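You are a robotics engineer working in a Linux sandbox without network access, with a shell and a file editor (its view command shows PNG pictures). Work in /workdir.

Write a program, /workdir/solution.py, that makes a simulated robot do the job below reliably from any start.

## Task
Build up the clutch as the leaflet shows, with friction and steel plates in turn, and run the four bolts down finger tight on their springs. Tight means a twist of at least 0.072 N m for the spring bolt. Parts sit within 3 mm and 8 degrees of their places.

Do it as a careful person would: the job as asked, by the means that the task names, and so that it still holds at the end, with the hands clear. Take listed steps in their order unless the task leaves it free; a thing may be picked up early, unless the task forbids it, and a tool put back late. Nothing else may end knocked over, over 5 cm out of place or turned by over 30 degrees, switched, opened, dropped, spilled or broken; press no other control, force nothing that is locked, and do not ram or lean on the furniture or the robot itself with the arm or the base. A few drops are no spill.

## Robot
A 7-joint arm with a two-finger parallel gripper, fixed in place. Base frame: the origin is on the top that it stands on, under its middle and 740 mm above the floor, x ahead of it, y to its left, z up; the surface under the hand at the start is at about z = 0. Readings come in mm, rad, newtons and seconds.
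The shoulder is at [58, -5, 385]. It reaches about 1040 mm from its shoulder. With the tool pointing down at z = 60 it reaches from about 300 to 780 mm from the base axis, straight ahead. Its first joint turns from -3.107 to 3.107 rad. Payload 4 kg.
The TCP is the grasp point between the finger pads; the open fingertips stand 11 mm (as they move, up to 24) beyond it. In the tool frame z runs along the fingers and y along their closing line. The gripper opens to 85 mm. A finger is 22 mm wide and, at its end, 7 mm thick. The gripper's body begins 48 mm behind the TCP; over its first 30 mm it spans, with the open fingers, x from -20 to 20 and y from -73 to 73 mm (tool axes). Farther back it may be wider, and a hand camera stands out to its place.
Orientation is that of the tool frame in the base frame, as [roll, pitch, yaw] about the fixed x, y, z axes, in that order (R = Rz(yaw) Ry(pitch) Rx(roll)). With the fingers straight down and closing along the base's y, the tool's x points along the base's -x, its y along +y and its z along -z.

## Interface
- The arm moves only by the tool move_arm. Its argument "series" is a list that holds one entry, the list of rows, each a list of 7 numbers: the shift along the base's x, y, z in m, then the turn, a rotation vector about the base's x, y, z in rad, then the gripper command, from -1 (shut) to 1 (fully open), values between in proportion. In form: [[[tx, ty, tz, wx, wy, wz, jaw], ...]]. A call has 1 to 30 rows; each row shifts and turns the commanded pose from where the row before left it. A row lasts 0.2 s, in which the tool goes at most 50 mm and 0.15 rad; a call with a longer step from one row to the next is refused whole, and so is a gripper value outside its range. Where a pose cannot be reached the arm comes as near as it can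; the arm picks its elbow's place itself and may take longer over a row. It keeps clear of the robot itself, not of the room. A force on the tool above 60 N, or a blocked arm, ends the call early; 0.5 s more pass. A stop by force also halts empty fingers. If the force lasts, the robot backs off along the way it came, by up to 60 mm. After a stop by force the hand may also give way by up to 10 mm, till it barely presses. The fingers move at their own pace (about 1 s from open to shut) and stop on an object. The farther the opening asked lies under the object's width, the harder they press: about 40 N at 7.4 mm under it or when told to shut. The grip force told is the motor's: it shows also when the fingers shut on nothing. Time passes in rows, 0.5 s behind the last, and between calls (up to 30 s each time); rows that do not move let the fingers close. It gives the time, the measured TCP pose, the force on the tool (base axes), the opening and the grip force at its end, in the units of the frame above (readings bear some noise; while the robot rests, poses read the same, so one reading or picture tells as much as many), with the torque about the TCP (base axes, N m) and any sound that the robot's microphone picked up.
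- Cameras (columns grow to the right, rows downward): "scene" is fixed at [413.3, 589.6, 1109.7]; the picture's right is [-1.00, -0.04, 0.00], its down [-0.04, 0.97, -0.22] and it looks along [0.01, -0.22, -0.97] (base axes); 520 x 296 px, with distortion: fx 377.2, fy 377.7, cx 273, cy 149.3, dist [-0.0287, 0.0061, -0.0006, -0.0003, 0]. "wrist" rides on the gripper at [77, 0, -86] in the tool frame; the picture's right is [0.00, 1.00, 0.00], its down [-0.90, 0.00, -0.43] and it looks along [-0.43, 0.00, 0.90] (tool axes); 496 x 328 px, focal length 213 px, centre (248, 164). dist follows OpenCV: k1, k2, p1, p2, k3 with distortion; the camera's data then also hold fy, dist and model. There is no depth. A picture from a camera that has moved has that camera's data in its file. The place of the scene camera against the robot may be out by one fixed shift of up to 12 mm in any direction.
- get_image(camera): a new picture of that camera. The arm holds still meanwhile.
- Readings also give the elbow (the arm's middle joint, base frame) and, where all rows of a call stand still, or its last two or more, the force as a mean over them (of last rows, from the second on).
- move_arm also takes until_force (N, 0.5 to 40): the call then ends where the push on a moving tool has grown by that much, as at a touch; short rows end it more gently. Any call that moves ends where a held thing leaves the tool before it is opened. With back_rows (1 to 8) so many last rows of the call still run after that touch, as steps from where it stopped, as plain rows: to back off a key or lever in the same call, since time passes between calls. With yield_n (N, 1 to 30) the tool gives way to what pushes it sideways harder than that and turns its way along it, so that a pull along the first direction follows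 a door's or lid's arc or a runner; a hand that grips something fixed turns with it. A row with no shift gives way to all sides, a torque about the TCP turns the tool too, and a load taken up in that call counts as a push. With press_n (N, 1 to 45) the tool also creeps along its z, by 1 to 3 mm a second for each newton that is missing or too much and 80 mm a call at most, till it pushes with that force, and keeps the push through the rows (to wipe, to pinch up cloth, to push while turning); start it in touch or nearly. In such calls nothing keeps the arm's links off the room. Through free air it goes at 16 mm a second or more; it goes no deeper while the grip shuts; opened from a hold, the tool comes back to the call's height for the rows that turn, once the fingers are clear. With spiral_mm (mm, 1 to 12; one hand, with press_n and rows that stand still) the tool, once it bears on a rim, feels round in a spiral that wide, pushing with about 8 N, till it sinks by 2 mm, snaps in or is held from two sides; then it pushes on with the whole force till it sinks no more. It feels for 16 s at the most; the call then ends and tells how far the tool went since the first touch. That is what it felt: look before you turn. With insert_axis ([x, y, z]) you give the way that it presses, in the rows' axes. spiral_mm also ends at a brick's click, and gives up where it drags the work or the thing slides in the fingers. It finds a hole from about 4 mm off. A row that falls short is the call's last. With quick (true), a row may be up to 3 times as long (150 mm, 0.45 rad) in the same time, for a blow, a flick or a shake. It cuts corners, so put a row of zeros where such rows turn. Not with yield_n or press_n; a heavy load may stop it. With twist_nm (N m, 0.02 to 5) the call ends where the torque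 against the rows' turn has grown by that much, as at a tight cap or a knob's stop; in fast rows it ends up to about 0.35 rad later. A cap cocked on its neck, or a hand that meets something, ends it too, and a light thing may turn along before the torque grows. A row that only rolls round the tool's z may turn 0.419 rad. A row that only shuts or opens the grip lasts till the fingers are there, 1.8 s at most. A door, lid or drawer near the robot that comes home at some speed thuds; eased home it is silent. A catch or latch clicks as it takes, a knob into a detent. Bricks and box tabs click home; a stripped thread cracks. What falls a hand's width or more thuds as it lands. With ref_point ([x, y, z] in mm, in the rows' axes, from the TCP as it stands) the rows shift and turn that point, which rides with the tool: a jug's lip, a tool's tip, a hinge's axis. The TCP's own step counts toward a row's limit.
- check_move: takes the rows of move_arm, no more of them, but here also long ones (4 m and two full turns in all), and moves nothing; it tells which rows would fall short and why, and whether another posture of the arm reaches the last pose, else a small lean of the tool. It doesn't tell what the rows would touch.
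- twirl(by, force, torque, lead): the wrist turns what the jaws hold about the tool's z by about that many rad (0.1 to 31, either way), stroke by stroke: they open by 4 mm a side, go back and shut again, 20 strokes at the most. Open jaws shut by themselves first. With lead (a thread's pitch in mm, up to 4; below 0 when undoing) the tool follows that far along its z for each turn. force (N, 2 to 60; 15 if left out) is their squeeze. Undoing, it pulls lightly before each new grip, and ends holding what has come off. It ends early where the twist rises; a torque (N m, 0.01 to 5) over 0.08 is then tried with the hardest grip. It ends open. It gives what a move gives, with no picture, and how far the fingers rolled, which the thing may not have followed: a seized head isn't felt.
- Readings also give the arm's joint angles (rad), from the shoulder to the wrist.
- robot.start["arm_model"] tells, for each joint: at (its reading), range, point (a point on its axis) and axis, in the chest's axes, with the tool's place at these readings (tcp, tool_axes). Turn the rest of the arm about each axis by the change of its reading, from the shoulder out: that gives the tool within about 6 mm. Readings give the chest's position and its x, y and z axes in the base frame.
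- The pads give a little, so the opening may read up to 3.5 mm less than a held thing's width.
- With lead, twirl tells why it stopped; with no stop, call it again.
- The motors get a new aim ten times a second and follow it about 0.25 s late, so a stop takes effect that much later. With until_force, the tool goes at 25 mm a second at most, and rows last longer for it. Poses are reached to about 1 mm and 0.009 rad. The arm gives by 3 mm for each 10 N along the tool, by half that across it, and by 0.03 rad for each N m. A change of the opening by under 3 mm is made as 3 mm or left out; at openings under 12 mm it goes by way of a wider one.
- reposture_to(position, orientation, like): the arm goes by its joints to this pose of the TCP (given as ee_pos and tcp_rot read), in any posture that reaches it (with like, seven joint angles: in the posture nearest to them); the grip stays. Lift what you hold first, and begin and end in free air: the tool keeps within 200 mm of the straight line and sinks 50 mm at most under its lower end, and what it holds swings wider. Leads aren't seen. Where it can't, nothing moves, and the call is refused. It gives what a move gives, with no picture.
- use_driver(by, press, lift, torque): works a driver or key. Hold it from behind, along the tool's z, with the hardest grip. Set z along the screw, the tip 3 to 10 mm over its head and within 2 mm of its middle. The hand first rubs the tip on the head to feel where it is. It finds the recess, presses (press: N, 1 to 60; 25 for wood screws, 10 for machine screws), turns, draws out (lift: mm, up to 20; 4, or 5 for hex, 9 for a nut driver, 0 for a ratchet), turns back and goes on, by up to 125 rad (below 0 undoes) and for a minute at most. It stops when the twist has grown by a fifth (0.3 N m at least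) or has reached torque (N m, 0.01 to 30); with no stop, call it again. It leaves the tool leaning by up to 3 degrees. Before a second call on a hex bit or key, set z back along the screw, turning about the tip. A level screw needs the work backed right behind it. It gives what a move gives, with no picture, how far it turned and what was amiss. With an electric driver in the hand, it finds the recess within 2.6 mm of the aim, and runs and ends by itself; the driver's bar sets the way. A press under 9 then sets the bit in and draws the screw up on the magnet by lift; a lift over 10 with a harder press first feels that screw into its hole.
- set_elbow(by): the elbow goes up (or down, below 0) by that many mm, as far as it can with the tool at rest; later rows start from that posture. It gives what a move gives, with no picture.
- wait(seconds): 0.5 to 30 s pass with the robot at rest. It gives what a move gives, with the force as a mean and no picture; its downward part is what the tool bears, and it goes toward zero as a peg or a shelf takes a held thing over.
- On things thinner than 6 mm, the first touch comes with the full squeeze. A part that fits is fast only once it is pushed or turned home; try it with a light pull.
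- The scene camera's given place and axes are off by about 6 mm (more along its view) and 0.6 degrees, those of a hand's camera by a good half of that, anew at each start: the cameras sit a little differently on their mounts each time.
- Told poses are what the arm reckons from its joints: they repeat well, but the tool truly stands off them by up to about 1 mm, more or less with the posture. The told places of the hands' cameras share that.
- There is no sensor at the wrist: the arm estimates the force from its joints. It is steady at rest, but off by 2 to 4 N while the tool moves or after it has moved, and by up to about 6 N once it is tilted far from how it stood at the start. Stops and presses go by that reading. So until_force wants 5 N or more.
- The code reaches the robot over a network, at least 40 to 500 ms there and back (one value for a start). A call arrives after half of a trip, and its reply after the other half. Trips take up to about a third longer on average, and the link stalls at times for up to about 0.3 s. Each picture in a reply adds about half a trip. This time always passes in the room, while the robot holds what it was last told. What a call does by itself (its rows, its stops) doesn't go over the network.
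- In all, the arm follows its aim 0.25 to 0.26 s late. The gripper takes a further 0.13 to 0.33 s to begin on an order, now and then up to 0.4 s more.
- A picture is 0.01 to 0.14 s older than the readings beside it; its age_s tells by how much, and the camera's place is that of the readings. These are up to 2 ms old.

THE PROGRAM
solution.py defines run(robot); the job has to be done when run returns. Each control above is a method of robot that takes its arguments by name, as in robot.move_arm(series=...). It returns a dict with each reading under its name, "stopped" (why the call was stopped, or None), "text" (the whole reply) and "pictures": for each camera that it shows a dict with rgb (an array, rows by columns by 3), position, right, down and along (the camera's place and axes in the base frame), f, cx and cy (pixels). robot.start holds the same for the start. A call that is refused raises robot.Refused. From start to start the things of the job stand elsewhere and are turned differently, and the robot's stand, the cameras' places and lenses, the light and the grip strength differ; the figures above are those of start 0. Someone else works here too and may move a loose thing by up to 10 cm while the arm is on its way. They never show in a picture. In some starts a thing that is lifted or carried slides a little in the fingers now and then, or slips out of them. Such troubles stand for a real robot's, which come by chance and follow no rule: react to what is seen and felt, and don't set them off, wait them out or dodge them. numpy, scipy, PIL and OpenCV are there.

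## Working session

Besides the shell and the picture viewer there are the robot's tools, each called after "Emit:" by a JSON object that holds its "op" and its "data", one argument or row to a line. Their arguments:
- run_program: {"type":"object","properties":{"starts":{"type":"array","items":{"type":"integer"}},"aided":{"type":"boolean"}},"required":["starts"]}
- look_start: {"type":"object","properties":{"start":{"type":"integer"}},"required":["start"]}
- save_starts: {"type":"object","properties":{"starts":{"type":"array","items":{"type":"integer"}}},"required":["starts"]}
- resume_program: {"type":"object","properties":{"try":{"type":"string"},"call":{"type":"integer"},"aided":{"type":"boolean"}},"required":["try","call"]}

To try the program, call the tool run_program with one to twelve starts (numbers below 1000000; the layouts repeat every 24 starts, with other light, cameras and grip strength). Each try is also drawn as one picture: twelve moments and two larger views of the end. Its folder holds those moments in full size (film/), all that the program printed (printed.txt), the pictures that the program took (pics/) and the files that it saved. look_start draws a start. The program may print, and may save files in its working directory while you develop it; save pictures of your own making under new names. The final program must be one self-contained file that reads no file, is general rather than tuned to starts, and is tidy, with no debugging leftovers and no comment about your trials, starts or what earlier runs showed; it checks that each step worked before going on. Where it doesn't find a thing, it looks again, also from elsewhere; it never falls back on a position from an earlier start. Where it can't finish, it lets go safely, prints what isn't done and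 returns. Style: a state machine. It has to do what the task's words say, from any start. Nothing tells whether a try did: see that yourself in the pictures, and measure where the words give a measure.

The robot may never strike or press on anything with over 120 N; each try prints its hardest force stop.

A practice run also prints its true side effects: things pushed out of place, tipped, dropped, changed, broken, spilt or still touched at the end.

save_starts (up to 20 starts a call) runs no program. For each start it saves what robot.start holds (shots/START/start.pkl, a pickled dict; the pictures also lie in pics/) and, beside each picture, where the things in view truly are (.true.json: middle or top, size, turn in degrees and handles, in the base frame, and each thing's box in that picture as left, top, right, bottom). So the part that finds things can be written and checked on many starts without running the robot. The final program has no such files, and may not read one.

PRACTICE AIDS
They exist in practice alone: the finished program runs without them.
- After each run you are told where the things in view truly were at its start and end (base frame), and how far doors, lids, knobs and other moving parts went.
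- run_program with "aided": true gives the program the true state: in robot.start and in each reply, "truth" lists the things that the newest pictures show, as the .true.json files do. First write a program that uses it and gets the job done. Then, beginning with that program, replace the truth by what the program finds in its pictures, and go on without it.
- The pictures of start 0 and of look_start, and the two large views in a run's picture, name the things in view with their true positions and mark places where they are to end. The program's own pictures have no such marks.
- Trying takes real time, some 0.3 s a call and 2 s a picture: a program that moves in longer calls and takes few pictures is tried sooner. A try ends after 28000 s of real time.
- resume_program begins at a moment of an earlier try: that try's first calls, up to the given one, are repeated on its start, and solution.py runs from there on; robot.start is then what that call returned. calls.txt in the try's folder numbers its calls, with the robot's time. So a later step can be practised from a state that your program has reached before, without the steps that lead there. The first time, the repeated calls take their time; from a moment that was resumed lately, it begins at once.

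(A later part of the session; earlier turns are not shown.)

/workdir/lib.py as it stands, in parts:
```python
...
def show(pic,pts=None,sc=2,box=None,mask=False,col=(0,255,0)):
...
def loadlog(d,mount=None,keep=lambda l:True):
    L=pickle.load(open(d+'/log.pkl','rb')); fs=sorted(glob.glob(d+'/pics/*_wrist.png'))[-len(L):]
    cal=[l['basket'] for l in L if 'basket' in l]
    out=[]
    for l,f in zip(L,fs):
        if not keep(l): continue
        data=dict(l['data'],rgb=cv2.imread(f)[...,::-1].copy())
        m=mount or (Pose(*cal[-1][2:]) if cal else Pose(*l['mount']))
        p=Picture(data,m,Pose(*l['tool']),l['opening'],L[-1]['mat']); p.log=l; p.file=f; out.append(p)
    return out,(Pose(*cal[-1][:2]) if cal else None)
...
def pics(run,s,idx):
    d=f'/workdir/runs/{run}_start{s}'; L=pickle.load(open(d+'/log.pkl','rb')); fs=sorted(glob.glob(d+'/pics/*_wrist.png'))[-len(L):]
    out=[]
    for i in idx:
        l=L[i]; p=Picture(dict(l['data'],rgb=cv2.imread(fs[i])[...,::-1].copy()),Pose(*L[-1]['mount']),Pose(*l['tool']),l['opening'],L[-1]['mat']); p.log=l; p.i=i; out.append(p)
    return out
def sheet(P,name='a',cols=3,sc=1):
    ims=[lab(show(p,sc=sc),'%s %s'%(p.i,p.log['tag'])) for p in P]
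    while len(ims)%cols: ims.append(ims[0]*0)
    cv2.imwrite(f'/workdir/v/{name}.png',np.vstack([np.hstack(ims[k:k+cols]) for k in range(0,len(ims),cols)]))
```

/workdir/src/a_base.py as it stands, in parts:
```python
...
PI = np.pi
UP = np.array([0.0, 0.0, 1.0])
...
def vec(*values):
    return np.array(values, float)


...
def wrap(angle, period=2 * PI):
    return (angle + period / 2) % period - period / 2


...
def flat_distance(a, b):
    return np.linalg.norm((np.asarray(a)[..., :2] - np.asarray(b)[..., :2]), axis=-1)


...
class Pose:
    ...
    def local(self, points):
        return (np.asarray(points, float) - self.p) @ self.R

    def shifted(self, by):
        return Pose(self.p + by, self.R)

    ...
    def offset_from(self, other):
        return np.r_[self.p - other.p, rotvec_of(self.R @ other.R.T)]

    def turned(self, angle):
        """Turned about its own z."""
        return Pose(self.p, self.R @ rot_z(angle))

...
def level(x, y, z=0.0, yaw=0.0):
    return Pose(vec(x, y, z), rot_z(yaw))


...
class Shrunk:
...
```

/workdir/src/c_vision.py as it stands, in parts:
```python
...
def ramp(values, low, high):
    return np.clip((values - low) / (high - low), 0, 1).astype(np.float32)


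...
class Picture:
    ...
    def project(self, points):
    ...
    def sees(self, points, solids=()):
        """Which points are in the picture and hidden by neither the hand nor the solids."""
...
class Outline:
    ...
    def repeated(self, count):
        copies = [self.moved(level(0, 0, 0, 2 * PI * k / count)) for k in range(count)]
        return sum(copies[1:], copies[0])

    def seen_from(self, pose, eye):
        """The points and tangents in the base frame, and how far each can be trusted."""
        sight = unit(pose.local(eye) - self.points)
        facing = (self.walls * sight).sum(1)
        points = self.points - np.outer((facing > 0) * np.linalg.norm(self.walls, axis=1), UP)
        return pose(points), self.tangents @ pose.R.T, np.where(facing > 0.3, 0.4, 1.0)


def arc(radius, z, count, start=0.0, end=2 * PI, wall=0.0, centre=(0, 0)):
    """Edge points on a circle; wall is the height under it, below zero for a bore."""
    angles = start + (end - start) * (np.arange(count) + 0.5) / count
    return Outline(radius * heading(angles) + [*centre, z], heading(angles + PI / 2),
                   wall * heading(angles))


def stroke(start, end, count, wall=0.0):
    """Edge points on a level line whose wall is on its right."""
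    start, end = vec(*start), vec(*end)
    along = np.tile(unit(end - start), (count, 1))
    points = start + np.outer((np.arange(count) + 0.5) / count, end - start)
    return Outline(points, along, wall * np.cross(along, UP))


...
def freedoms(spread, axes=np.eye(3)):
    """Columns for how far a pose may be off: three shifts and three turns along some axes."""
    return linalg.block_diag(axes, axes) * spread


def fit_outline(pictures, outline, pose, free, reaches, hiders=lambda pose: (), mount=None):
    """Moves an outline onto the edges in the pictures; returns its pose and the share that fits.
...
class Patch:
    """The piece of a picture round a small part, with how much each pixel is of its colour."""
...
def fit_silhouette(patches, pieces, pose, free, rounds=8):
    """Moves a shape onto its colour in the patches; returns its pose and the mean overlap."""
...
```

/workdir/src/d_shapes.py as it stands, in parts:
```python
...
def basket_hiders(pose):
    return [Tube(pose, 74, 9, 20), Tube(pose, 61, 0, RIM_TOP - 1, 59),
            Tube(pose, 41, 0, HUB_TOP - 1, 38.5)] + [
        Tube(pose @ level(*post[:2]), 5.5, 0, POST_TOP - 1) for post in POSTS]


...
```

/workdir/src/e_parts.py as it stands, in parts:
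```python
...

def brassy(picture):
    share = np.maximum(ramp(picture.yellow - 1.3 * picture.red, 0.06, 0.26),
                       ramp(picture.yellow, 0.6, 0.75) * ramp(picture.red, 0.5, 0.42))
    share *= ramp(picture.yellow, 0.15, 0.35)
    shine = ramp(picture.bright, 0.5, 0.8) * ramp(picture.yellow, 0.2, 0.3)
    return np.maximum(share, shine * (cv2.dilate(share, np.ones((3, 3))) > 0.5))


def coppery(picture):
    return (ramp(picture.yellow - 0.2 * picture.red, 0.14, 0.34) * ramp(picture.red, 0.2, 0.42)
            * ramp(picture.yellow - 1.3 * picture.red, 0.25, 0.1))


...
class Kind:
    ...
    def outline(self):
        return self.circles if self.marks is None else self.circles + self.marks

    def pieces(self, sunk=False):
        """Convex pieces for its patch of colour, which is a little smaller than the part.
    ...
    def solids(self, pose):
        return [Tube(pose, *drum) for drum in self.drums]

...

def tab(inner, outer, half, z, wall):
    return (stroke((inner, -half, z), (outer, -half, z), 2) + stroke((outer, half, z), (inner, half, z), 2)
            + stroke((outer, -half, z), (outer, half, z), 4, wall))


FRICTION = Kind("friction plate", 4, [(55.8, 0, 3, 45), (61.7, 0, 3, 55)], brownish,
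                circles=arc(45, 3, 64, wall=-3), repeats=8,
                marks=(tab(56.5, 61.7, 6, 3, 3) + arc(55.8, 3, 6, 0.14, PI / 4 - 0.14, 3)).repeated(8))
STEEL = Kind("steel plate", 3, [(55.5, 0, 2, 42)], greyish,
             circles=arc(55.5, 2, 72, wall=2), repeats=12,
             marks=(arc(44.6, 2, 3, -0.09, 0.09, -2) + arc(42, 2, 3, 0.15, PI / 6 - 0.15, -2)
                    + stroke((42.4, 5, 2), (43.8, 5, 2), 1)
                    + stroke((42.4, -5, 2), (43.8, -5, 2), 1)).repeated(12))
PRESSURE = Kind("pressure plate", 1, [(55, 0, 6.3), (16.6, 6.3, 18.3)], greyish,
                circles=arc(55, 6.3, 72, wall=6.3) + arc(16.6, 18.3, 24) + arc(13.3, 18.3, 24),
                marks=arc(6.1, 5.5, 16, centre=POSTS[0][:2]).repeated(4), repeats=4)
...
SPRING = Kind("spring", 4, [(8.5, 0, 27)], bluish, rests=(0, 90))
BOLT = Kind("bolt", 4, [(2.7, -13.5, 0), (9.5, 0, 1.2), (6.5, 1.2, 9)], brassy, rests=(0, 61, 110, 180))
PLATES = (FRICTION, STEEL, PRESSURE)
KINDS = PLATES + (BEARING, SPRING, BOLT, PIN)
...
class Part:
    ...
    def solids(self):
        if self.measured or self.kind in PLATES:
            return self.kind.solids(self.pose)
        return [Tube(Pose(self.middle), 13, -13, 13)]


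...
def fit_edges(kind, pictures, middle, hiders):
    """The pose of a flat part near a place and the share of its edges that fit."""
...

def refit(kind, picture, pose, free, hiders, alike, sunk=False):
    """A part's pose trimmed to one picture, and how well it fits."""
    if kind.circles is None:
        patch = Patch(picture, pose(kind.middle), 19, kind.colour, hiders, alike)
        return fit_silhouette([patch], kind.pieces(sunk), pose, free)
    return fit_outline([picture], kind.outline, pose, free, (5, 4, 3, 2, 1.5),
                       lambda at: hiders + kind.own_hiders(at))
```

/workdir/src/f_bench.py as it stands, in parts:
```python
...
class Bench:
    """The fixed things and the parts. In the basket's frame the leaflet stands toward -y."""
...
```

View /workdir/v/a.png

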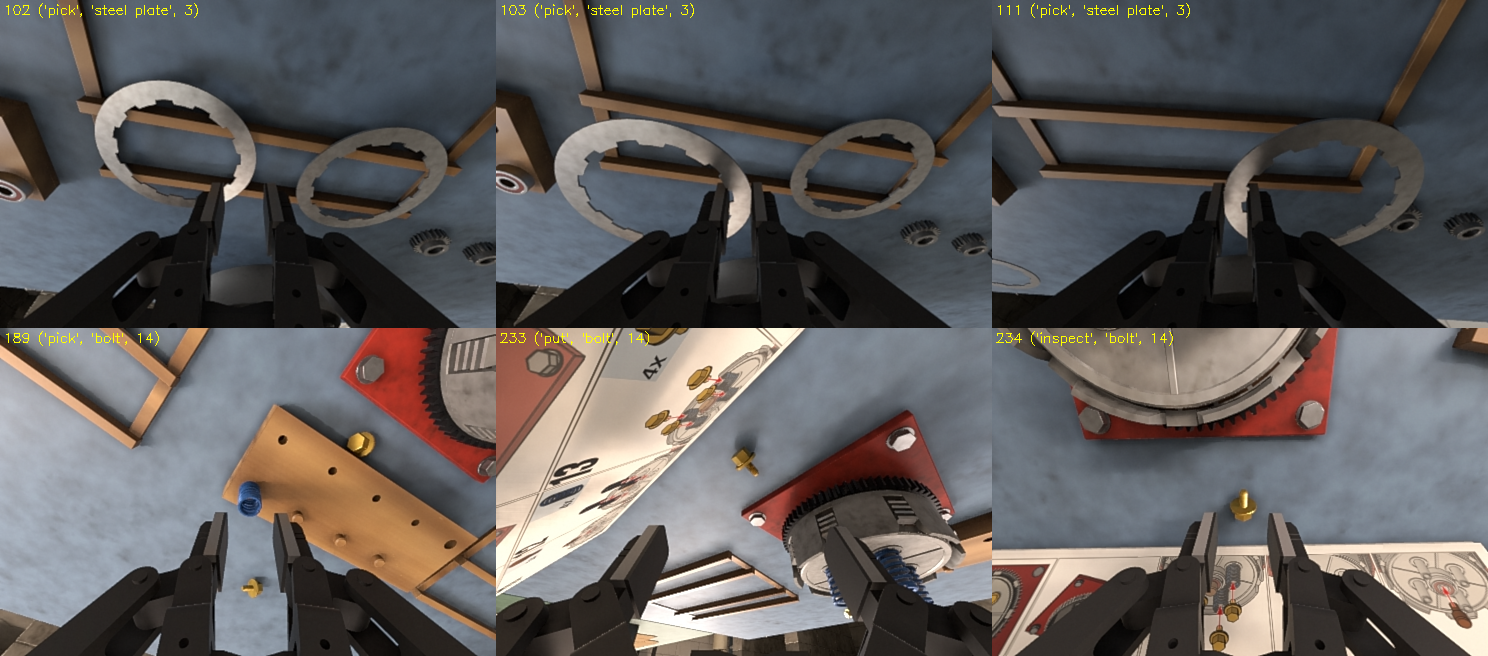

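```bash
cd /workdir && sed -i "s|sorted(glob.glob(d+'/pics/\*_wrist.png'))|sorted(glob.glob(d+'/pics/*_wrist.png'),key=lambda f:int(f.split('/')[-1].split('_')[0]))|" lib.py && grep -c "key=lambda f:int" lib.py; sed -n '2p;76,82p;100,107p;180,247p' /tmp/b.txt | grep -v 'hold\|drift\|hover' | cut -c1-420; python - <<'E'
exec(open('lib.py').read())
P=pics('015',16,[64,65,189,233,234,171])
sheet(P)
E
```

```text
2
#27/12 64s learn [('fri', [215, -2, 14]), ('fri', [369, -28, 14]), ('fri', [395, 126, 13]), ('fri', [241, 151, 14]), ('ste', [-345, 165, 12]), ('ste', [-198, 8, 13]), ('ste', [-197, 164, 13]), ('pre', [-302, -73, 16]), ('rel', [-92, 173, 24]), ('spr', [0, 173, 33]), ('spr', [-47, 174, 33]), ('spr', [46, 174, 33]), ('spr', [91, 174, 33]), ('bol', [88, 34, 10]), ('bol', [24, -121, 10]), ('bol', [36, 102, 10]), ('bol', 
#229/65 369s down False 6.67 [-0.0 -0.3 -0.5 | 0.1 -0.1 0.0] [-0.7 -1.5 0.2]
#236/67 379s ===== 6 friction plate [179.8 320.7 1.6] tilt 0 2
      T friction plate [180.2 320.6 2.0] yaw -78 tilt 0
#236/67 379s plan basket 0.00 w 11.70 21.70 lean 0.26 [0.0 0.0 23.0] t 7.54
#242/68 396s grip 11.60 11.70 [-0.3 0.4 -0.0 | 0.3 0.0 0.3]
      T clutch pressure plate [0.7 -0.7 67.0] yaw 90 tilt 0
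#294/83 462s ===== 8 release bearing [-91.9 173.3 23.7] tilt 0 2
      T release bearing [-91.6 173.2 24.0] yaw -180 tilt 0
#294/83 462s plan basket 0.00 w 26.00 36.00 lean 0.00 [0.0 0.0 20.1] t 0.65
#302/84 473s grip 25.60 26.00 [0.4 0.0 -0.3 | 0.1 0.1 0.0]
Trouble: the release bearing cannot be put on the basket as it is held
#475/126 686s down False 0.00 [-0.0 0.1 0.6 | 0.0 0.1 0.0] [-0.6 -1.2 0.0]
#482/128 696s ===== 8 release bearing [109.5 290.5 3.5] tilt 0 2
      T release bearing [110.2 290.5 4.0] yaw -156 tilt 0
#482/128 696s plan basket 0.00 w 26.00 36.00 lean 0.00 [0.0 0.0 20.1] t 0.13
#488/129 704s grip 25.60 26.00 [0.7 0.1 0.5 | 0.1 -0.1 0.0]
#496/131 712s down False 3.45 [0.5 -0.4 0.6 | -0.0 -0.2 0.2] [-1.2 -1.6 0.8]
      T release bearing [0.7 0.3 76.0] yaw -168 tilt 0
#511/136 732s ===== 9 lifter pin [114.6 16.9 11.5] tilt 0 2
      T lifter pin [114.7 16.5 12.0] yaw -108 tilt 0
#511/136 732s plan basket 0.00 w 15.00 25.00 lean 0.00 [0.0 0.0 19.1] t 0.15
#518/137 743s grip 14.80 15.00 [-0.4 0.0 1.1 | -0.0 -0.1 -0.0]
#525/139 750s down False 1.66 [0.0 -0.4 0.1 | -0.1 0.0 0.2] [-0.8 -1.6 -0.7]
      T lifter pin [0.7 0.3 79.0] yaw -123 tilt 0
#538/144 768s ===== 10 spring [0.1 173.6 33.5] tilt 0 2
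      T clutch spring [0.4 173.3 34.0] yaw -180 tilt 0
#538/144 768s plan basket 0.00 w 17.00 27.00 lean 0.00 [0.0 0.0 17.1] t 0.60
#544/145 778s grip 16.80 17.00 [1.3 -0.3 -0.4 | -0.1 0.0 -0.1]
#553/147 790s down False 0.00 [0.8 -0.1 -0.7 | 0.3 -0.1 0.1] [-1.0 0.7 0.7]
      T clutch spring [20.7 19.3 77.0] yaw 103 tilt 0
#566/152 807s ===== 11 spring [46.1 173.6 33.5] tilt 0 2
      T clutch spring [46.4 173.4 34.0] yaw -180 tilt 0
#566/152 807s plan basket 0.00 w 17.00 27.00 lean 0.00 [0.0 0.0 17.1] t 0.54
#572/153 816s grip 16.80 17.00 [-0.2 0.3 -0.2 | 0.0 -0.0 0.1]
#579/155 827s down False 0.00 [1.1 0.4 0.0 | -0.0 -0.1 -0.0] [0.3 -1.5 0.3]
      T clutch spring [-19.3 -19.7 77.0] yaw -122 tilt 0
#592/160 844s ===== 12 spring [-46.0 173.6 33.5] tilt 0 2
      T clutch spring [-45.6 173.2 34.0] yaw -180 tilt 0
#592/160 844s plan basket 0.00 w 17.00 27.00 lean 0.00 [0.0 0.0 17.1] t 0.52
#598/161 854s grip 16.80 17.00 [0.8 -0.0 0.0 | -0.2 -0.2 0.2]
#606/163 863s down False 0.00 [-0.1 0.0 0.8 | -0.0 -0.2 0.1] [2.2 -0.7 0.1]
      T clutch spring [-19.3 20.3 77.0] yaw 169 tilt 0
#619/168 881s ===== 13 spring [92.1 173.7 33.5] tilt 0 2
      T clutch spring [92.4 173.5 34.0] yaw -180 tilt 0
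#619/168 881s plan basket 0.00 w 17.00 27.00 lean 0.00 [0.0 0.0 17.1] t 0.64
#625/169 891s grip 16.80 17.00 [0.1 -0.1 -0.2 | -0.1 0.2 0.1]
#633/171 901s down True 0.00 [0.1 0.2 9.8 | -0.2 -0.4 -0.1] [-2.0 0.8 -1.6]
#634/171 908s spiral [-1.0 2.2 -2.0 | -1.7 -0.8 0.2] [-0.9 -1.3 0.8]  the tool's z of: [3.84, -3.665]
the tool went since the first touch: [-0.9, 1.7, -11.8]
chest position: [-0.1, 0.0, 384.7]
chest axes: [[1.0, 0.0, 0.0], [0.0, 1.0, 0.0], [0.0, 0.0, 1.0]]
stopped in row 2: it sank and bears again, or is held from two sides; the commanded pose is now the measured one
      T clutch spring [20.7 -18.7 77.0] yaw -165 tilt 0
#648/176 926s ===== 14 bolt [87.2 33.7 11.2] tilt 180 2
```

View /workdir/v/a.png

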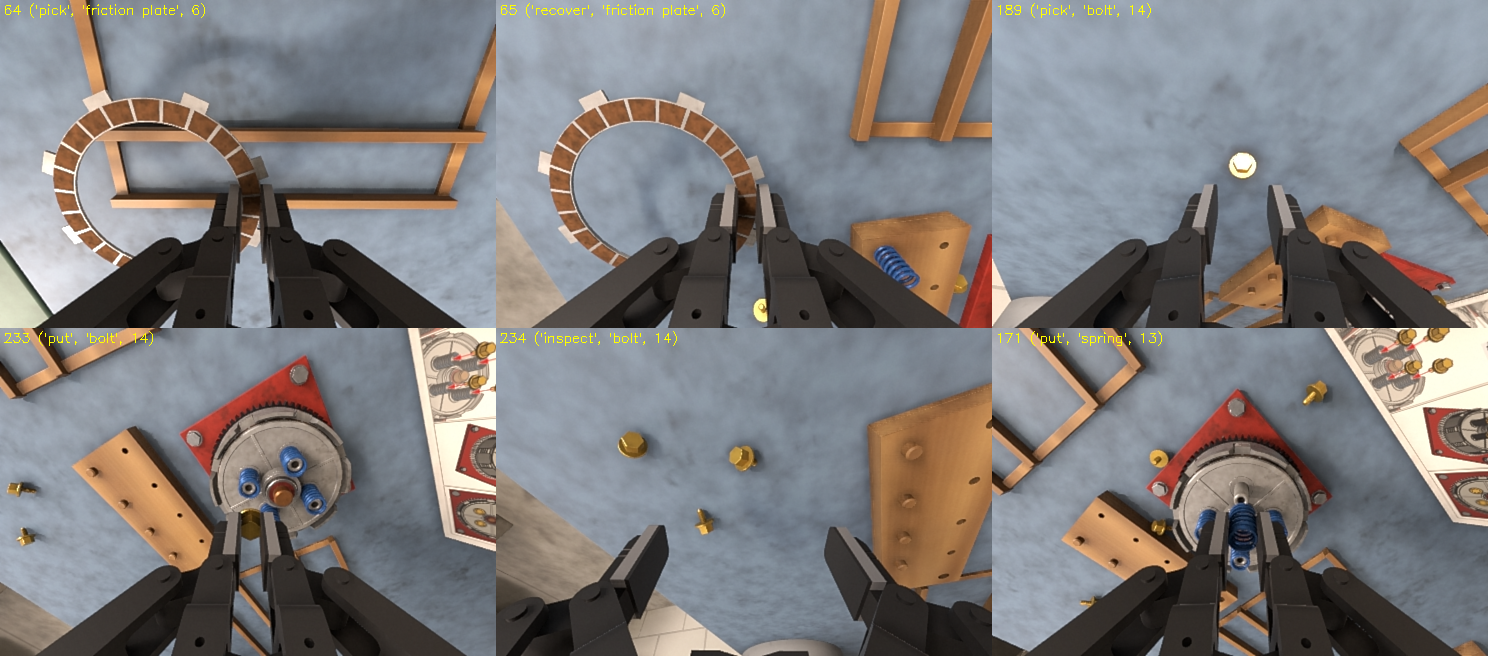

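```bash
cd /workdir && cat > t15.py <<'E'
exec(open('lib.py').read())
for s,i,kind,name in ((4,103,STEEL,'steel'),(4,111,STEEL,'steel'),(16,64,FRICTION,'friction')):
    p0,p=pics('015',s,[i-1,i])
    def tru(q):
        t=min([t for t in q.log['truth'] if name in t['name']],key=lambda t:flat_distance(t['centre'],q.tool.p))
        pose,sh=fit_edges(kind,[q],vec(*t['centre']),[])
        return pose,sh,t
    a,sa,ta=tru(p0); b,sb,tb=tru(p)
    a=a.shifted((0,0,b.p[2]-a.p[2])); b=b.turned(-wrap(b.yaw-a.yaw,2*PI/kind.repeats)+wrap(b.yaw-a.yaw,2*PI/kind.repeats))
    print(ta['centre'],ta['yaw'],tb['centre'],tb['yaw'],tb['tilt'],'fit',a.p.round(1),b.p.round(1),round(sa,2),round(sb,2),'tilt',np.degrees(b.tilt).round(1),'dyaw',np.degrees(wrap(b.yaw-a.yaw,2*PI/kind.repeats)).round(1),'shift in tool',((b.p-a.p)@p.tool.R).round(1),'centre in tool',p.tool.local(b.p).round(1))
p=pics('015',16,[189])[0]; c=p.project(vec(*[t for t in p.log['truth'] if 'bolt' in t['name'] and flat_distance(t['centre'],p.tool.p)<30][0]['centre'])).round().astype(int)
print(p.rgb[c[1],c[0]-18:c[0]+19:3].astype(int).tolist(), p.log['mat'])
print(p.rgb[c[1]+8,c[0]-18:c[0]+19:3].astype(int).tolist())
E
python t15.py
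```

```text
[263.0, 162.0, 13.0] -73.0 [258.0, 161.0, 57.0] -66.0 0 fit [263.4 162.7  56.5] [258.1 161.7  56.5] 0.81 0.81 tilt 0.3 dyaw 6.8 shift in tool [-5.2 -0.6  1.4] centre in tool [ -0.7 -48.4  18.3]
[279.0, 16.0, 13.0] -51.0 [283.0, 17.0, 57.0] -45.0 0 fit [279.9  16.6  56.8] [284.6  18.1  56.8] 0.82 0.69 tilt 0.1 dyaw 5.1 shift in tool [ 4.7 -0.7 -1.2] centre in tool [ 1.5 47.3 16.6]
[785.0, -245.0, 14.0] -167.0 [786.0, -246.0, 58.0] -168.0 0 fit [ 784.4 -245.2   53.4] [ 792.  -246.2   53.4] 0.67 0.37 tilt 3.7 dyaw -3.4 shift in tool [-0.3 -7.7 -0.1] centre in tool [ -0.2 -57.7  19.3]
[[110, 114, 122], [139, 125, 107], [255, 255, 226], [167, 145, 91], [255, 255, 248], [254, 254, 254], [255, 255, 255], [255, 255, 254], [255, 255, 235], [255, 255, 227], [255, 255, 234], [118, 119, 122], [118, 124, 132]] [125.621605 132.90045  143.00612 ]
[[108, 114, 125], [106, 110, 119], [136, 124, 94], [255, 255, 196], [255, 255, 204], [255, 255, 218], [255, 255, 198], [255, 254, 190], [255, 255, 215], [252, 242, 206], [120, 119, 120], [116, 123, 131], [121, 128, 138]]
```

```bash
cd /workdir && cat > t15.py <<'E'
exec(open('lib.py').read())
ims=[]
for s,i in ((16,64),(4,79)):
    p=pics('015',s,[i])[0]; kind=FRICTION
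    t=min([t for t in p.log['truth'] if 'friction' in t['name']],key=lambda t:np.linalg.norm(t['centre']-p.tool.p))
    pose=level(*t['centre'][:2],t['centre'][2]-1.5,np.radians(t['yaw']))
    pose2,sh=refit(kind,p,pose,freedoms((4,2,4,.06,.1,.06),p.tool.R),[],[]); print(t,pose2.offset_from(pose).round(3),sh)
    pts,_,_=kind.outline.seen_from(pose2,p.camera.p)
    im=show(p,pts[p.sees(pts)],sc=4); c=(p.project(pose.p)*4).astype(int); ims.append(cv2.getRectSubPix(im,(900,740),(float(c[0]),float(c[1]))))
cv2.imwrite('v/a.png',np.hstack(ims))
E
python t15.py
```

```text
{'name': 'friction plate', 'centre': [786.0, -246.0, 58.0], 'size': [124.0, 124.0, 3.0], 'yaw': -168.0, 'tilt': 0, 'foot_top_z': [56.0, 59.0]} [-0.532 -0.294 -0.184  0.009 -0.003 -0.007] 0.5929203539823009
{'name': 'friction plate', 'centre': [190.0, 665.0, 58.0], 'size': [124.0, 124.0, 3.0], 'yaw': -88.0, 'tilt': 0, 'foot_top_z': [56.0, 59.0]} [-0.106  1.177  0.401  0.006 -0.006  0.012] 0.5357142857142857
```

View /workdir/v/a.png

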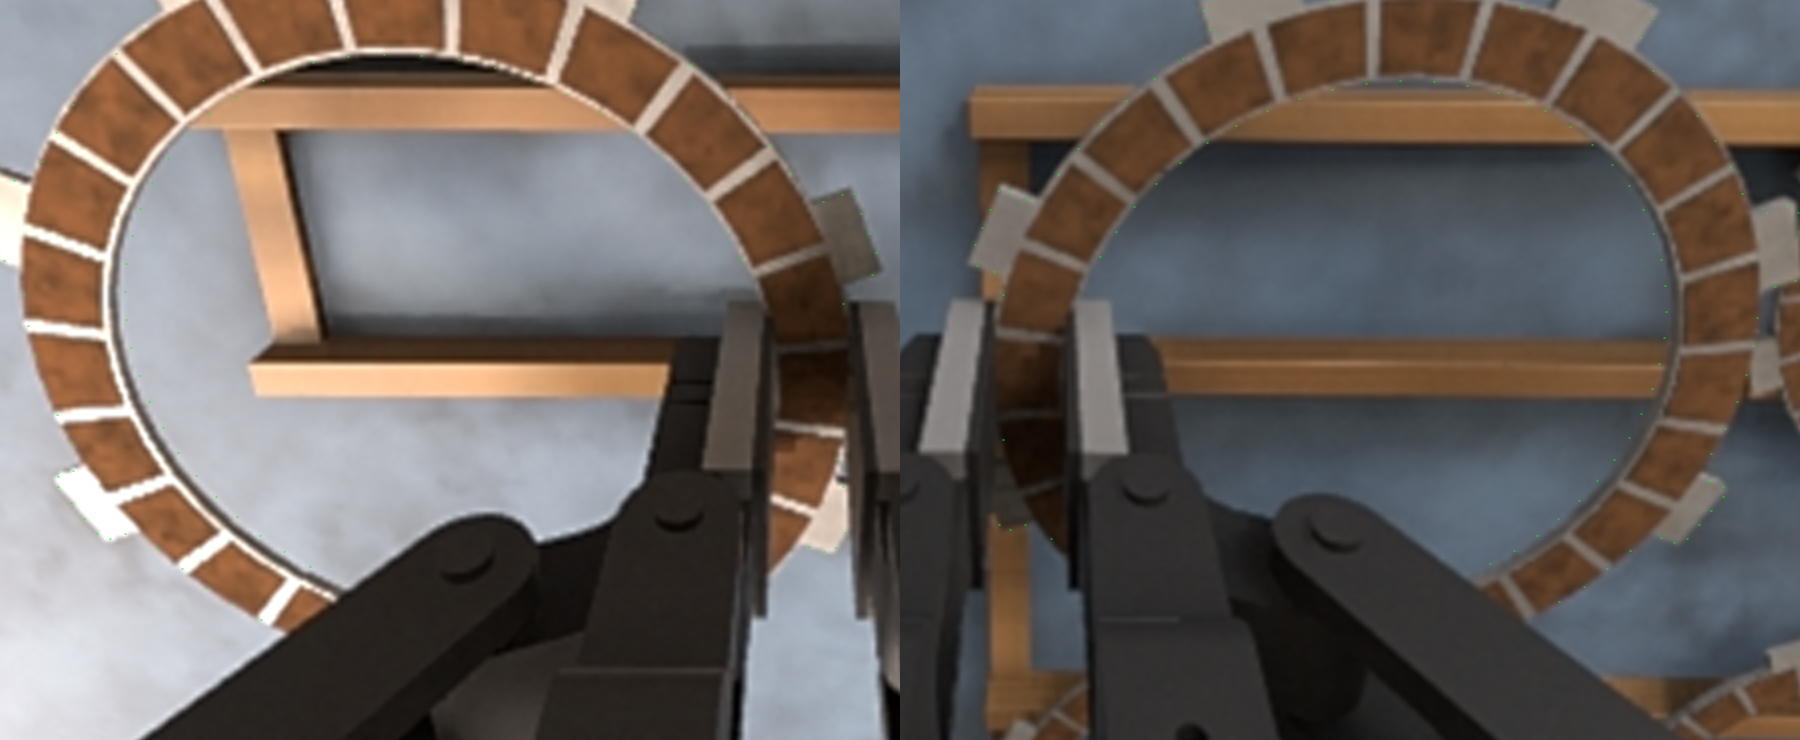

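```bash
cd /workdir && cat > t15.py <<'E'
exec(open('lib.py').read())
data=[]
for s in (0,4,16):
    L=pickle.load(open(f'runs/015_start{s}/log.pkl','rb'))
    idx=[i for i,l in enumerate(L) if isinstance(l['tag'],tuple) and l['tag'][1]=='friction plate' and l['tag'][0] in('pick','put','recover')]
    for p in pics('015',s,idx):
        T=[t for t in p.log['truth'] if 'friction' in t['name'] and np.linalg.norm(t['centre']-p.tool(UP*20))<75 and abs(t['centre'][2]-p.tool(UP*17)[2])<40 and p.opening<30 and (p.opening<13 or t['centre'][2]<20)]
        if T: data.append((p,min(T,key=lambda t:abs(t['centre'][2]-p.tool(UP*17)[2]))))
print(len(data))
def tab2(o,half,z,w): return stroke((56.5,-half,z),(o,-half,z),3)+stroke((o,half,z),(56.5,half,z),3)+stroke((o,-half,z),(o,half,z),4,w)
for ri,ro,wi,wo,o,half,tz,tw in ((45,55.8,3,3,61.7,6,3,3),(45.6,55.3,0,0,61.7,6,2.3,1.5),(45.9,55.2,0,0,61.7,6,2.3,1.5),(46.1,55.0,0,0,61.7,6,2.3,1.5),(45.9,55.2,0,0,61.5,6,2.3,0),(45.9,55.2,0,0,62,6.2,2.3,1.5),(45.9,55.5,0,0,61.7,6,2.0,1.0)):
    FRICTION.circles=arc(ri,3,64,wall=-wi); FRICTION.marks=(tab2(o,half,tz,tw)+arc(ro,3,6,.14,PI/4-.14,wo)).repeated(8)
    R=[]
    for p,t in data:
        pose=level(*t['centre'][:2],t['centre'][2]-1.5,np.radians(t['yaw']))
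        q,sh=refit(FRICTION,p,pose,freedoms((4,4,4,.06,.1,.06),p.tool.R),[],[]); d=q.offset_from(pose); R.append([sh,*(d[:3]@p.tool.R),*np.degrees(d[3:]@p.tool.R)])
    R=np.array(R); print(ri,ro,o,half,tz,tw,'min %.2f'%R[:,0].min(),R.mean(0).round(2),R.std(0).round(2))
E
python t15.py
```

```text
32
45 55.8 61.7 6 3 3 min 0.49 [ 0.6   0.5   0.12 -0.27 -0.16 -0.26 -0.11] [0.08 0.52 0.53 0.47 0.25 0.34 0.26]
45.6 55.3 61.7 6 2.3 1.5 min 0.63 [ 0.72  0.69 -0.07 -1.13 -0.02  0.06 -0.04] [0.04 0.48 0.67 0.44 0.25 0.32 0.24]
45.9 55.2 61.7 6 2.3 1.5 min 0.52 [ 0.66  0.43 -0.01 -0.86 -0.07 -0.04 -0.05] [0.08 0.43 0.51 0.5  0.27 0.32 0.25]
46.1 55.0 61.7 6 2.3 1.5 min 0.49 [ 0.61  0.28  0.01 -0.76  0.    0.03 -0.08] [0.06 0.42 0.49 0.42 0.28 0.35 0.27]
45.9 55.2 61.5 6 2.3 0 min 0.54 [ 0.69  0.62 -0.08 -1.2  -0.08  0.06 -0.1 ] [0.08 0.39 0.55 0.41 0.24 0.31 0.26]
45.9 55.2 62 6.2 2.3 1.5 min 0.52 [ 0.64  0.17  0.14 -0.31 -0.08  0.09 -0.05] [0.05 0.48 0.54 0.59 0.26 0.35 0.26]
45.9 55.5 61.7 6 2.0 1.0 min 0.58 [ 0.7   0.45 -0.01 -0.91 -0.12  0.23 -0.05] [0.06 0.41 0.56 0.4  0.3  0.32 0.23]
```

```bash
cd /workdir && sed -i 's/^for ri,ro,wi,wo,o,half,tz,tw in .*/for ri,ro,wi,wo,o,half,tz,tw in ((46.0,55.8,0,0,62.2,6,2.3,1.5),(45.9,55.8,0,0,62.0,6,2.3,0),(45.8,55.7,0,0,62.0,6,2.3,0),(45.9,55.9,0,0,62.2,6,2.3,0),(45.9,55.8,0,0,62.2,6.2,2.3,0),(45.8,55.8,0,0,62.2,5.8,2.3,0)):/' t15.py && python t15.py
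```

```text
32
46.0 55.8 62.2 6 2.3 1.5 min 0.66 [ 0.71  0.06  0.18 -0.16 -0.05  0.04 -0.04] [0.03 0.45 0.49 0.52 0.28 0.33 0.23]
45.9 55.8 62.0 6 2.3 0 min 0.65 [ 0.76  0.19  0.09 -0.31 -0.07  0.06 -0.04] [0.04 0.38 0.52 0.5  0.27 0.31 0.24]
45.8 55.7 62.0 6 2.3 0 min 0.69 [ 0.75  0.28  0.08 -0.44 -0.07  0.05 -0.03] [0.03 0.41 0.52 0.48 0.27 0.31 0.24]
45.9 55.9 62.2 6 2.3 0 min 0.68 [ 0.74  0.05  0.16 -0.09 -0.06  0.05 -0.03] [0.03 0.41 0.51 0.49 0.27 0.32 0.24]
45.9 55.8 62.2 6.2 2.3 0 min 0.68 [ 0.75  0.12  0.13 -0.15 -0.05  0.08 -0.04] [0.04 0.43 0.53 0.52 0.28 0.32 0.26]
45.8 55.8 62.2 5.8 2.3 0 min 0.64 [ 0.69  0.14  0.11 -0.19 -0.01 -0.03 -0.01] [0.04 0.43 0.53 0.56 0.36 0.4  0.3 ]
```

```bash
cd /workdir && python - <<'E'
exec(open('lib.py').read())
L=pickle.load(open('runs/015_start0/log.pkl','rb'))
seen=set()
for i,l in enumerate(L):
    for t in l['truth'] or []:
        if flat_distance(t['centre'],(390,230))<35 and t['centre'][2]<100 and l['opening']>15 or ('bolt' in t['name'] and t['tilt'] in(0,180) and t['centre'][2]<22):
            k=(t['name'],tuple(t.get('foot_top_z',())),t['tilt'])
            if k not in seen: seen.add(k); print(i,l['tag'][0],t)
E
```

```text
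345 put {'name': 'friction plate', 'centre': [390.0, 230.0, 44.0], 'size': [124.0, 124.0, 3.0], 'yaw': 135.0, 'tilt': 0, 'foot_top_z': [42.0, 45.0]}
353 put {'name': 'steel plate', 'centre': [390.0, 231.0, 46.0], 'size': [111.0, 111.0, 2.0], 'yaw': 149.0, 'tilt': 0, 'foot_top_z': [45.0, 47.0]}
361 put {'name': 'friction plate', 'centre': [390.0, 230.0, 48.0], 'size': [124.0, 124.0, 3.0], 'yaw': -135.0, 'tilt': 0, 'foot_top_z': [47.0, 50.0]}
369 put {'name': 'steel plate', 'centre': [390.0, 229.0, 50.0], 'size': [111.0, 111.0, 2.0], 'yaw': 120.0, 'tilt': 0, 'foot_top_z': [49.0, 51.0]}
369 put {'name': 'steel plate', 'centre': [391.0, 230.0, 46.0], 'size': [111.0, 111.0, 2.0], 'yaw': 149.0, 'tilt': 0, 'foot_top_z': [45.0, 46.0]}
369 put {'name': 'friction plate', 'centre': [390.0, 230.0, 48.0], 'size': [124.0, 124.0, 3.0], 'yaw': -135.0, 'tilt': 0, 'foot_top_z': [46.0, 49.0]}
377 put {'name': 'friction plate', 'centre': [390.0, 230.0, 53.0], 'size': [124.0, 124.0, 3.0], 'yaw': 180.0, 'tilt': 0, 'foot_top_z': [51.0, 54.0]}
385 put {'name': 'steel plate', 'centre': [390.0, 230.0, 55.0], 'size': [111.0, 111.0, 2.0], 'yaw': 120.0, 'tilt': 0, 'foot_top_z': [54.0, 55.0]}
393 put {'name': 'friction plate', 'centre': [390.0, 230.0, 57.0], 'size': [124.0, 124.0, 3.0], 'yaw': -90.0, 'tilt': 0, 'foot_top_z': [55.0, 58.0]}
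401 put {'name': 'clutch pressure plate', 'centre': [389.0, 230.0, 67.0], 'size': [110.0, 110.0, 18.0], 'yaw': 90.0, 'tilt': 0, 'foot_top_z': [58.0, 76.0]}
409 put {'name': 'release bearing', 'centre': [389.0, 230.0, 76.0], 'size': [26.0, 26.0, 8.0], 'yaw': 154.0, 'tilt': 0, 'foot_top_z': [72.0, 80.0]}
417 put {'name': 'lifter pin', 'centre': [390.0, 230.0, 79.0], 'size': [15.0, 15.0, 23.0], 'yaw': -102.0, 'tilt': 0, 'foot_top_z': [67.0, 90.0]}
425 put {'name': 'clutch spring', 'centre': [409.0, 249.0, 77.0], 'size': [17.0, 17.0, 27.0], 'yaw': -125.0, 'tilt': 0, 'foot_top_z': [63.0, 90.0]}
480 put {'name': 'spring bolt', 'centre': [295.0, 353.0, 19.0], 'size': [19.0, 19.0, 23.0], 'yaw': 61.0, 'tilt': 0, 'foot_top_z': [7.0, 30.0]}
486 inspect {'name': 'spring bolt', 'centre': [290.0, 510.0, 12.0], 'size': [19.0, 19.0, 23.0], 'yaw': 104.0, 'tilt': 0, 'foot_top_z': [0.0, 23.0]}
531 check {'name': 'spring bolt', 'centre': [410.0, 250.0, 95.0], 'size': [19.0, 19.0, 23.0], 'yaw': 90.0, 'tilt': 0, 'foot_top_z': [83.0, 106.0]}
533 tighten {'name': 'friction plate', 'centre': [390.0, 230.0, 57.0], 'size': [124.0, 124.0, 3.0], 'yaw': -90.0, 'tilt': 0, 'foot_top_z': [55.0, 59.0]}
533 tighten {'name': 'steel plate', 'centre': [390.0, 230.0, 55.0], 'size': [111.0, 111.0, 2.0], 'yaw': 120.0, 'tilt': 0, 'foot_top_z': [54.0, 56.0]}
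533 tighten {'name': 'clutch pressure plate', 'centre': [390.0, 229.0, 67.0], 'size': [110.0, 110.0, 18.0], 'yaw': 90.0, 'tilt': 0, 'foot_top_z': [58.0, 77.0]}
533 tighten {'name': 'spring bolt', 'centre': [410.0, 250.0, 89.0], 'size': [19.0, 19.0, 23.0], 'yaw': 69.0, 'tilt': 0, 'foot_top_z': [77.0, 100.0]}
```

```bash
cd /workdir && sed -n '906,912p' runs/015_start16/calls.txt | cut -c1-260; sed -n '1009,1016p' runs/015_start16/calls.txt | cut -c1-260; grep -n -A8 '#2017/539' /tmp/a.txt | cut -c1-250 | head -12;  grep -A22 '#2031/542' /tmp/a.txt | cut -c1-200 | grep -v 'chest\|elbow'
```

```text
906 1358.7 s move_arm
907 1359.5 s move_arm
908 1360.5 s move_arm
909 1362.1 s move_arm
910 1363.2 s reposture_to
911 1365.5 s reposture_to
912 1366.8 s reposture_to
1009 1534.5 s move_arm
1010 1536.3 s reposture_to
1011 1538.5 s reposture_to
1012 1538.6 s get_image
1013 1539.7 s move_arm
1014 1540.8 s move_arm
1015 1541.8 s move_arm
1016 1543.6 s move_arm
838:#2017/539 2884s spiral [0.0 0.3 4.1 | 0.1 -0.1 0.3] [0.9 -1.9 5.2] : [0.574, 0.67, -0.019, 2.025, 0.016, 0.513, -0.073]
839-elbow: [281.8, 138.0, 714.0]
840-joints allow a turn about the tool's z of: [4.014, -4.189]
841-the tool went since the first touch: [0.0, 0.0, -0.1]
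842-chest position: [0.2, -0.2, 384.7]
843-chest axes: [[1.0, 0.0, 0.0001], [0.0, 1.0, 0.0], [-0.0001, 0.0, 1.0]]
844-#2028/542 2902s on head [-0.1 0.1 -3.3 | -0.3 0.1 0.2] [0.2 0.0 0.7]
845-#2029/542 2965s twirl [-0.5 -0.1 -2.8 | 8.4 4.6 139.7] 28.30 time: 2964.8
846-ee_pos: [371.4, 210.6, 114.9]
#2031/542 3089s twirl [-0.1 -0.2 -0.6 | -10.2 -5.1 -162.8] 18.80 time: 3089.3
ee_pos: [371.8, 210.5, 117.1]
tcp_rot: [3.112, -0.066, -2.32]
contact_force: [0.4, -1.3, 0.2]
mean force: [0.4, -1.32, 0.24]
moment: [0.17, 0.05, 0.2]
grip_width: 18.8
grasp_force: 0.1
joint angles: [1.037, 0.77, 0.665, 2.04, -0.763, 0.682, -2.171]
fingers rolled: 5.428
strokes: 5
stopped: the twist at the wrist rose to the torque asked for
#2032/542 3102s twirl [0.3 0.0 -0.7 | -11.2 -5.3 -175.4] 18.80 time: 3101.5
ee_pos: [372.2, 210.7, 117.0]
tcp_rot: [3.124, -0.072, -2.541]
contact_force: [-0.7, -0.9, 0.1]
mean force: [-0.72, -0.76, 0.08]
moment: [0.1, -0.11, 0.19]
grip_width: 18.8
grasp_force: 0.0
```

```bash
cd /workdir && python - <<'E'
s=open('src/e_parts.py').read()
s=s.replace('''    return (stroke((inner, -half, z), (outer, -half, z), 2) + stroke((outer, half, z), (inner, half, z), 2)
            + stroke((outer, -half, z), (outer, half, z), 4, wall))''','''    return (stroke((inner, -half, z), (outer, -half, z), 3) + stroke((outer, half, z), (inner, half, z), 3)
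            + stroke((outer, -half, z), (outer, half, z), 4))''').replace("def tab(inner, outer, half, z, wall):","def tab(inner, outer, half, z):")
s=s.replace('''                circles=arc(45, 3, 64, wall=-3), repeats=8,
                marks=(tab(56.5, 61.7, 6, 3, 3) + arc(55.8, 3, 6, 0.14, PI / 4 - 0.14, 3)).repeated(8))''','''                circles=arc(45.9, 3, 64), repeats=8,
                marks=(tab(56.5, 62.2, 6.1, 2.3) + arc(55.85, 3, 6, 0.14, PI / 4 - 0.14)).repeated(8))''')
s=s.replace("[(2.7, -13.5, 0), (9.5, 0, 1.2), (6.5, 1.2, 9)]","[(2.8, -13, 0), (9.5, 0, 1.2), (6.6, 1.2, 10)]")
s=s.replace('''    shine = ramp(picture.bright, 0.5, 0.8) * ramp(picture.yellow, 0.2, 0.3)
    return np.maximum(share, shine * (cv2.dilate(share, np.ones((3, 3))) > 0.5))
''','''    shine = ramp(picture.bright, 0.5, 0.8) * ramp(picture.yellow, 0.2, 0.3)
    return with_glare(picture, np.maximum(share, shine * (cv2.dilate(share, np.ones((3, 3))) > 0.5)))
''')
s=s.replace('''    return (ramp(picture.yellow - 0.2 * picture.red, 0.14, 0.34) * ramp(picture.red, 0.2, 0.42)
            * ramp(picture.yellow - 1.3 * picture.red, 0.25, 0.1))
''','''    return with_glare(picture, ramp(picture.yellow - 0.2 * picture.red, 0.14, 0.34) * ramp(picture.red, 0.2, 0.42)
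                      * ramp(picture.yellow - 1.3 * picture.red, 0.25, 0.1))
''')
s=s.replace('''def brassy(picture):''','''def with_glare(picture, share):
    """Adds to a colour's share the small washed-out spots that border on it."""
    count, spots, stats, _ = cv2.connectedComponentsWithStats(np.uint8(picture.smooth[..., 0] > 235))
    rim = cv2.dilate(share, np.ones((5, 5))) > 0.5
    own = (np.bincount(spots[rim], minlength=count) > 0.1 * stats[:, 4]) & (stats[:, 4] < 1200)
    return np.maximum(share, own[spots] & (spots > 0))


def brassy(picture):''')
s=s.replace('''def refit(kind, picture, pose, free, hiders, alike, sunk=False):
    """A part's pose trimmed to one picture, and how well it fits."""
    if kind.circles is None:
        patch = Patch(picture, pose(kind.middle), 19, kind.colour, hiders, alike)
        return fit_silhouette([patch], kind.pieces(sunk), pose, free)
    return fit_outline([picture], kind.outline, pose, free, (5, 4, 3, 2, 1.5),''','''def refit(kind, pictures, pose, free, hiders, alike, sunk=False):
    """A part's pose trimmed to some pictures, and how well it fits."""
    if kind.circles is None:
        patches = [Patch(picture, pose(kind.middle), 19, kind.colour, hiders, alike) for picture in pictures]
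        return fit_silhouette(patches, kind.pieces(sunk), pose, free)
    return fit_outline(pictures, kind.outline, pose, free, (5, 4, 3, 2, 1.5),''')
open('src/e_parts.py','w').write(s)
E
cat >> lib.py <<'E'
def state(run,s,call):
    C=pickle.load(open(f'/workdir/runs/{run}_start{s}/ck.pkl','rb')); c=C[max(k for k in C if k<=call)]
    B=Bench(24); B.basket,B.leaflet,B.block,_=[Pose(*x) for x in c['fix']]
    mk=lambda L:[Part([k for k in KINDS if k.name==n][0],Pose(p,R),m) for n,p,R,m in L]
    B.loose,B.fitted=mk(c['loose']),mk(c['fitted']); return B
def logof(run,s): return pickle.load(open(f'/workdir/runs/{run}_start{s}/log.pkl','rb'))
def note(*a): pass
E
cat > t16.py <<'E'
exec(open('lib.py').read())
Z=[41.8,44.8,46.4,49.4,51,53.9,55.4,58.2,72.3,67.3]+[63.4]*4+[96]*4
for s in (0,16):
    L=logof('015',s); idx=[i for i,l in enumerate(L) if isinstance(l['tag'],tuple) and l['tag'][0]=='check']
    for k in range(0,len(idx),2):
        P=pics('015',s,idx[k:k+2]); n=P[0].log['tag'][2]; B=state('015',s,P[1].log['call']+(1 if n<14 else 30)); B.fitted=B.fitted[:n+1]
        if len(B.fitted)<=n: continue
        for j,f in enumerate(B.fitted): f.pose.p[2]=Z[j]
        part=B.fitted[-1]; kind=part.kind
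        hid=basket_hiders(B.basket)+[Shrunk(x,.7) for f in B.fitted[7:-1] for x in f.solids()]
        if kind is PRESSURE or n>7: hid=hid[:2]+hid[3:]
        out=[]
        for rise in (0,4,9,15,24):
            q,sh=refit(kind,P,part.pose.shifted(rise*UP),freedoms((2,2,3,.05,.05,.03)),hid,[],kind is BOLT); d=q.offset_from(part.pose)
            out.append('%.2f(%.1f %.1f %.0f)'%(sh,np.hypot(*d[:2]),d[2],np.degrees(q.tilt)))
        print(s,n,kind.name[:6],*out)
E
python t16.py; python - <<'E'
exec(open('/workdir/lib.py').read())
L=logof('015',0); idx=[i for i,l in enumerate(L) if isinstance(l['tag'],tuple) and l['tag'][0] in('check','tighten')]
sheet(pics('015',0,[idx[k] for k in (0,2,11,14,19,26,28,30,-1)]))
E
```

```text
0 0 fricti 0.64(0.6 0.7 1) 0.65(0.5 1.0 1) 0.48(0.9 5.5 5) 0.28(0.3 14.9 2) 0.28(1.7 25.7 1)
0 1 steel  0.65(1.0 0.0 0) 0.47(0.8 2.7 3) 0.36(0.1 10.0 1) 0.38(0.3 11.8 0) 0.34(0.0 24.4 1)
0 2 fricti 0.60(0.5 1.0 0) 0.60(0.5 1.0 0) 0.52(0.4 2.4 2) 0.28(1.2 15.0 2) 0.28(0.3 23.7 1)
0 3 steel  0.62(0.7 -0.2 0) 0.53(0.5 1.9 2) 0.51(0.3 6.5 1) 0.30(0.5 19.4 1) 0.25(0.9 20.7 1)
0 4 fricti 0.57(0.5 0.4 0) 0.57(0.5 0.5 0) 0.30(1.8 10.0 3) 0.31(1.2 16.1 2) 0.26(0.5 26.5 2)
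0 5 steel  0.68(0.9 -0.1 1) 0.69(0.9 0.0 1) 0.55(0.7 4.2 5) 0.31(0.5 16.1 1) 0.24(0.8 21.5 2)
0 6 fricti 0.69(0.6 0.5 0) 0.70(0.6 0.6 0) 0.30(0.4 8.9 5) 0.29(0.6 14.9 1) 0.23(0.4 24.3 1)
0 7 pressu 0.82(0.5 -0.9 0) 0.81(0.5 -0.9 0) 0.45(0.9 6.5 3) 0.40(0.2 10.1 2) 0.26(0.7 26.1 2)
0 8 releas 0.74(1.0 -0.5 0) 0.59(0.9 2.1 1) 0.38(0.4 5.6 0) 0.34(0.7 13.4 0) 0.28(0.7 25.4 0)
0 9 lifter 0.82(1.5 0.1 4) 0.82(1.6 0.2 4) 0.82(1.5 0.3 4) 0.82(1.3 0.5 4) 0.46(0.7 10.6 3)
0 10 spring 0.70(0.1 -0.9 1) 0.70(0.1 -0.8 1) 0.70(0.1 -0.8 1) 0.70(0.1 -0.8 1) 0.46(0.2 8.5 0)
0 11 spring 0.65(0.2 -0.5 1) 0.65(0.2 -0.5 1) 0.65(0.2 -0.4 1) 0.65(0.4 0.4 2) 0.46(0.7 8.9 1)
0 12 spring 0.68(0.2 -0.1 2) 0.68(0.2 -0.1 2) 0.68(0.1 -0.1 2) 0.68(0.1 0.5 2) 0.47(0.8 9.1 1)
0 13 spring 0.70(0.2 -0.3 1) 0.70(0.2 -0.3 1) 0.70(0.2 -0.2 1) 0.70(0.2 -0.3 1) 0.48(0.4 8.5 1)
0 14 bolt 0.93(0.4 0.7 0) 0.93(0.4 0.7 0) 0.93(0.4 0.8 0) 0.93(0.5 0.8 0) 0.38(0.1 11.9 1)
0 15 bolt 0.93(0.6 0.8 1) 0.93(0.6 0.9 1) 0.93(0.6 0.9 1) 0.93(0.6 1.0 1) 0.38(0.2 12.2 1)
0 16 bolt 0.92(0.4 1.4 3) 0.92(0.4 1.4 3) 0.92(0.4 1.5 3) 0.91(0.5 1.7 4) 0.41(0.2 11.8 1)
0 17 bolt 0.93(0.4 0.8 0) 0.93(0.5 0.9 0) 0.93(0.5 0.9 0) 0.93(0.5 1.0 0) 0.38(0.3 12.4 1)
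16 0 fricti 0.60(0.3 0.7 0) 0.61(0.3 0.9 0) 0.48(0.3 5.2 5) 0.31(0.7 15.1 0) 0.29(0.5 26.2 2)
16 1 steel  0.73(0.8 0.4 1) 0.72(0.8 0.4 1) 0.39(0.4 7.5 4) 0.44(0.6 12.5 1) 0.31(0.2 24.9 1)
16 2 fricti 0.66(0.1 0.8 1) 0.64(0.1 0.9 1) 0.61(0.1 1.9 1) 0.30(0.7 13.1 3) 0.30(0.7 23.3 2)
16 3 steel  0.69(0.3 0.1 1) 0.51(0.5 1.4 1) 0.50(0.3 6.8 1) 0.28(0.2 16.9 4) 0.29(0.6 22.8 4)
16 4 fricti 0.64(0.2 1.1 0) 0.64(0.2 1.2 0) 0.44(0.4 6.8 7) 0.35(1.7 17.6 1) 0.26(0.9 23.8 3)
16 5 steel  0.67(1.0 0.1 0) 0.66(1.0 0.2 0) 0.60(1.1 2.7 4) 0.37(0.6 16.0 1) 0.28(1.2 22.0 2)
16 6 fricti 0.72(0.5 0.6 0) 0.71(0.5 0.7 0) 0.49(0.7 7.0 7) 0.34(0.5 14.4 1) 0.28(0.5 24.3 1)
16 7 pressu 0.80(0.3 -0.2 0) 0.80(0.3 -0.2 0) 0.48(1.1 6.2 4) 0.47(0.4 10.5 1) 0.34(0.4 26.0 1)
16 8 releas 0.83(0.3 -0.6 0) 0.58(1.2 1.7 1) 0.45(0.7 3.9 1) 0.35(0.9 11.4 1) 0.28(1.0 23.2 1)
16 9 lifter 0.82(2.4 0.4 6) 0.82(2.5 0.6 7) 0.82(2.6 0.6 7) 0.82(2.5 0.9 7) 0.48(0.5 10.3 1)
16 10 spring 0.60(0.8 -1.1 3) 0.61(0.8 -1.1 3) 0.60(0.9 -0.9 3) 0.60(1.0 0.4 3) 0.39(0.4 9.5 2)
16 11 spring 0.66(0.6 0.5 1) 0.66(0.6 0.5 1) 0.66(0.6 0.6 1) 0.66(0.8 1.2 1) 0.47(1.1 9.4 1)
16 12 spring 0.68(0.6 0.5 2) 0.68(0.6 0.5 2) 0.68(0.6 0.6 2) 0.67(0.7 1.0 2) 0.48(0.7 9.3 1)
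16 13 spring 0.70(0.5 -0.3 1) 0.70(0.5 -0.2 1) 0.70(0.4 -0.2 1) 0.70(0.4 -0.2 1) 0.47(0.8 8.5 1)
```

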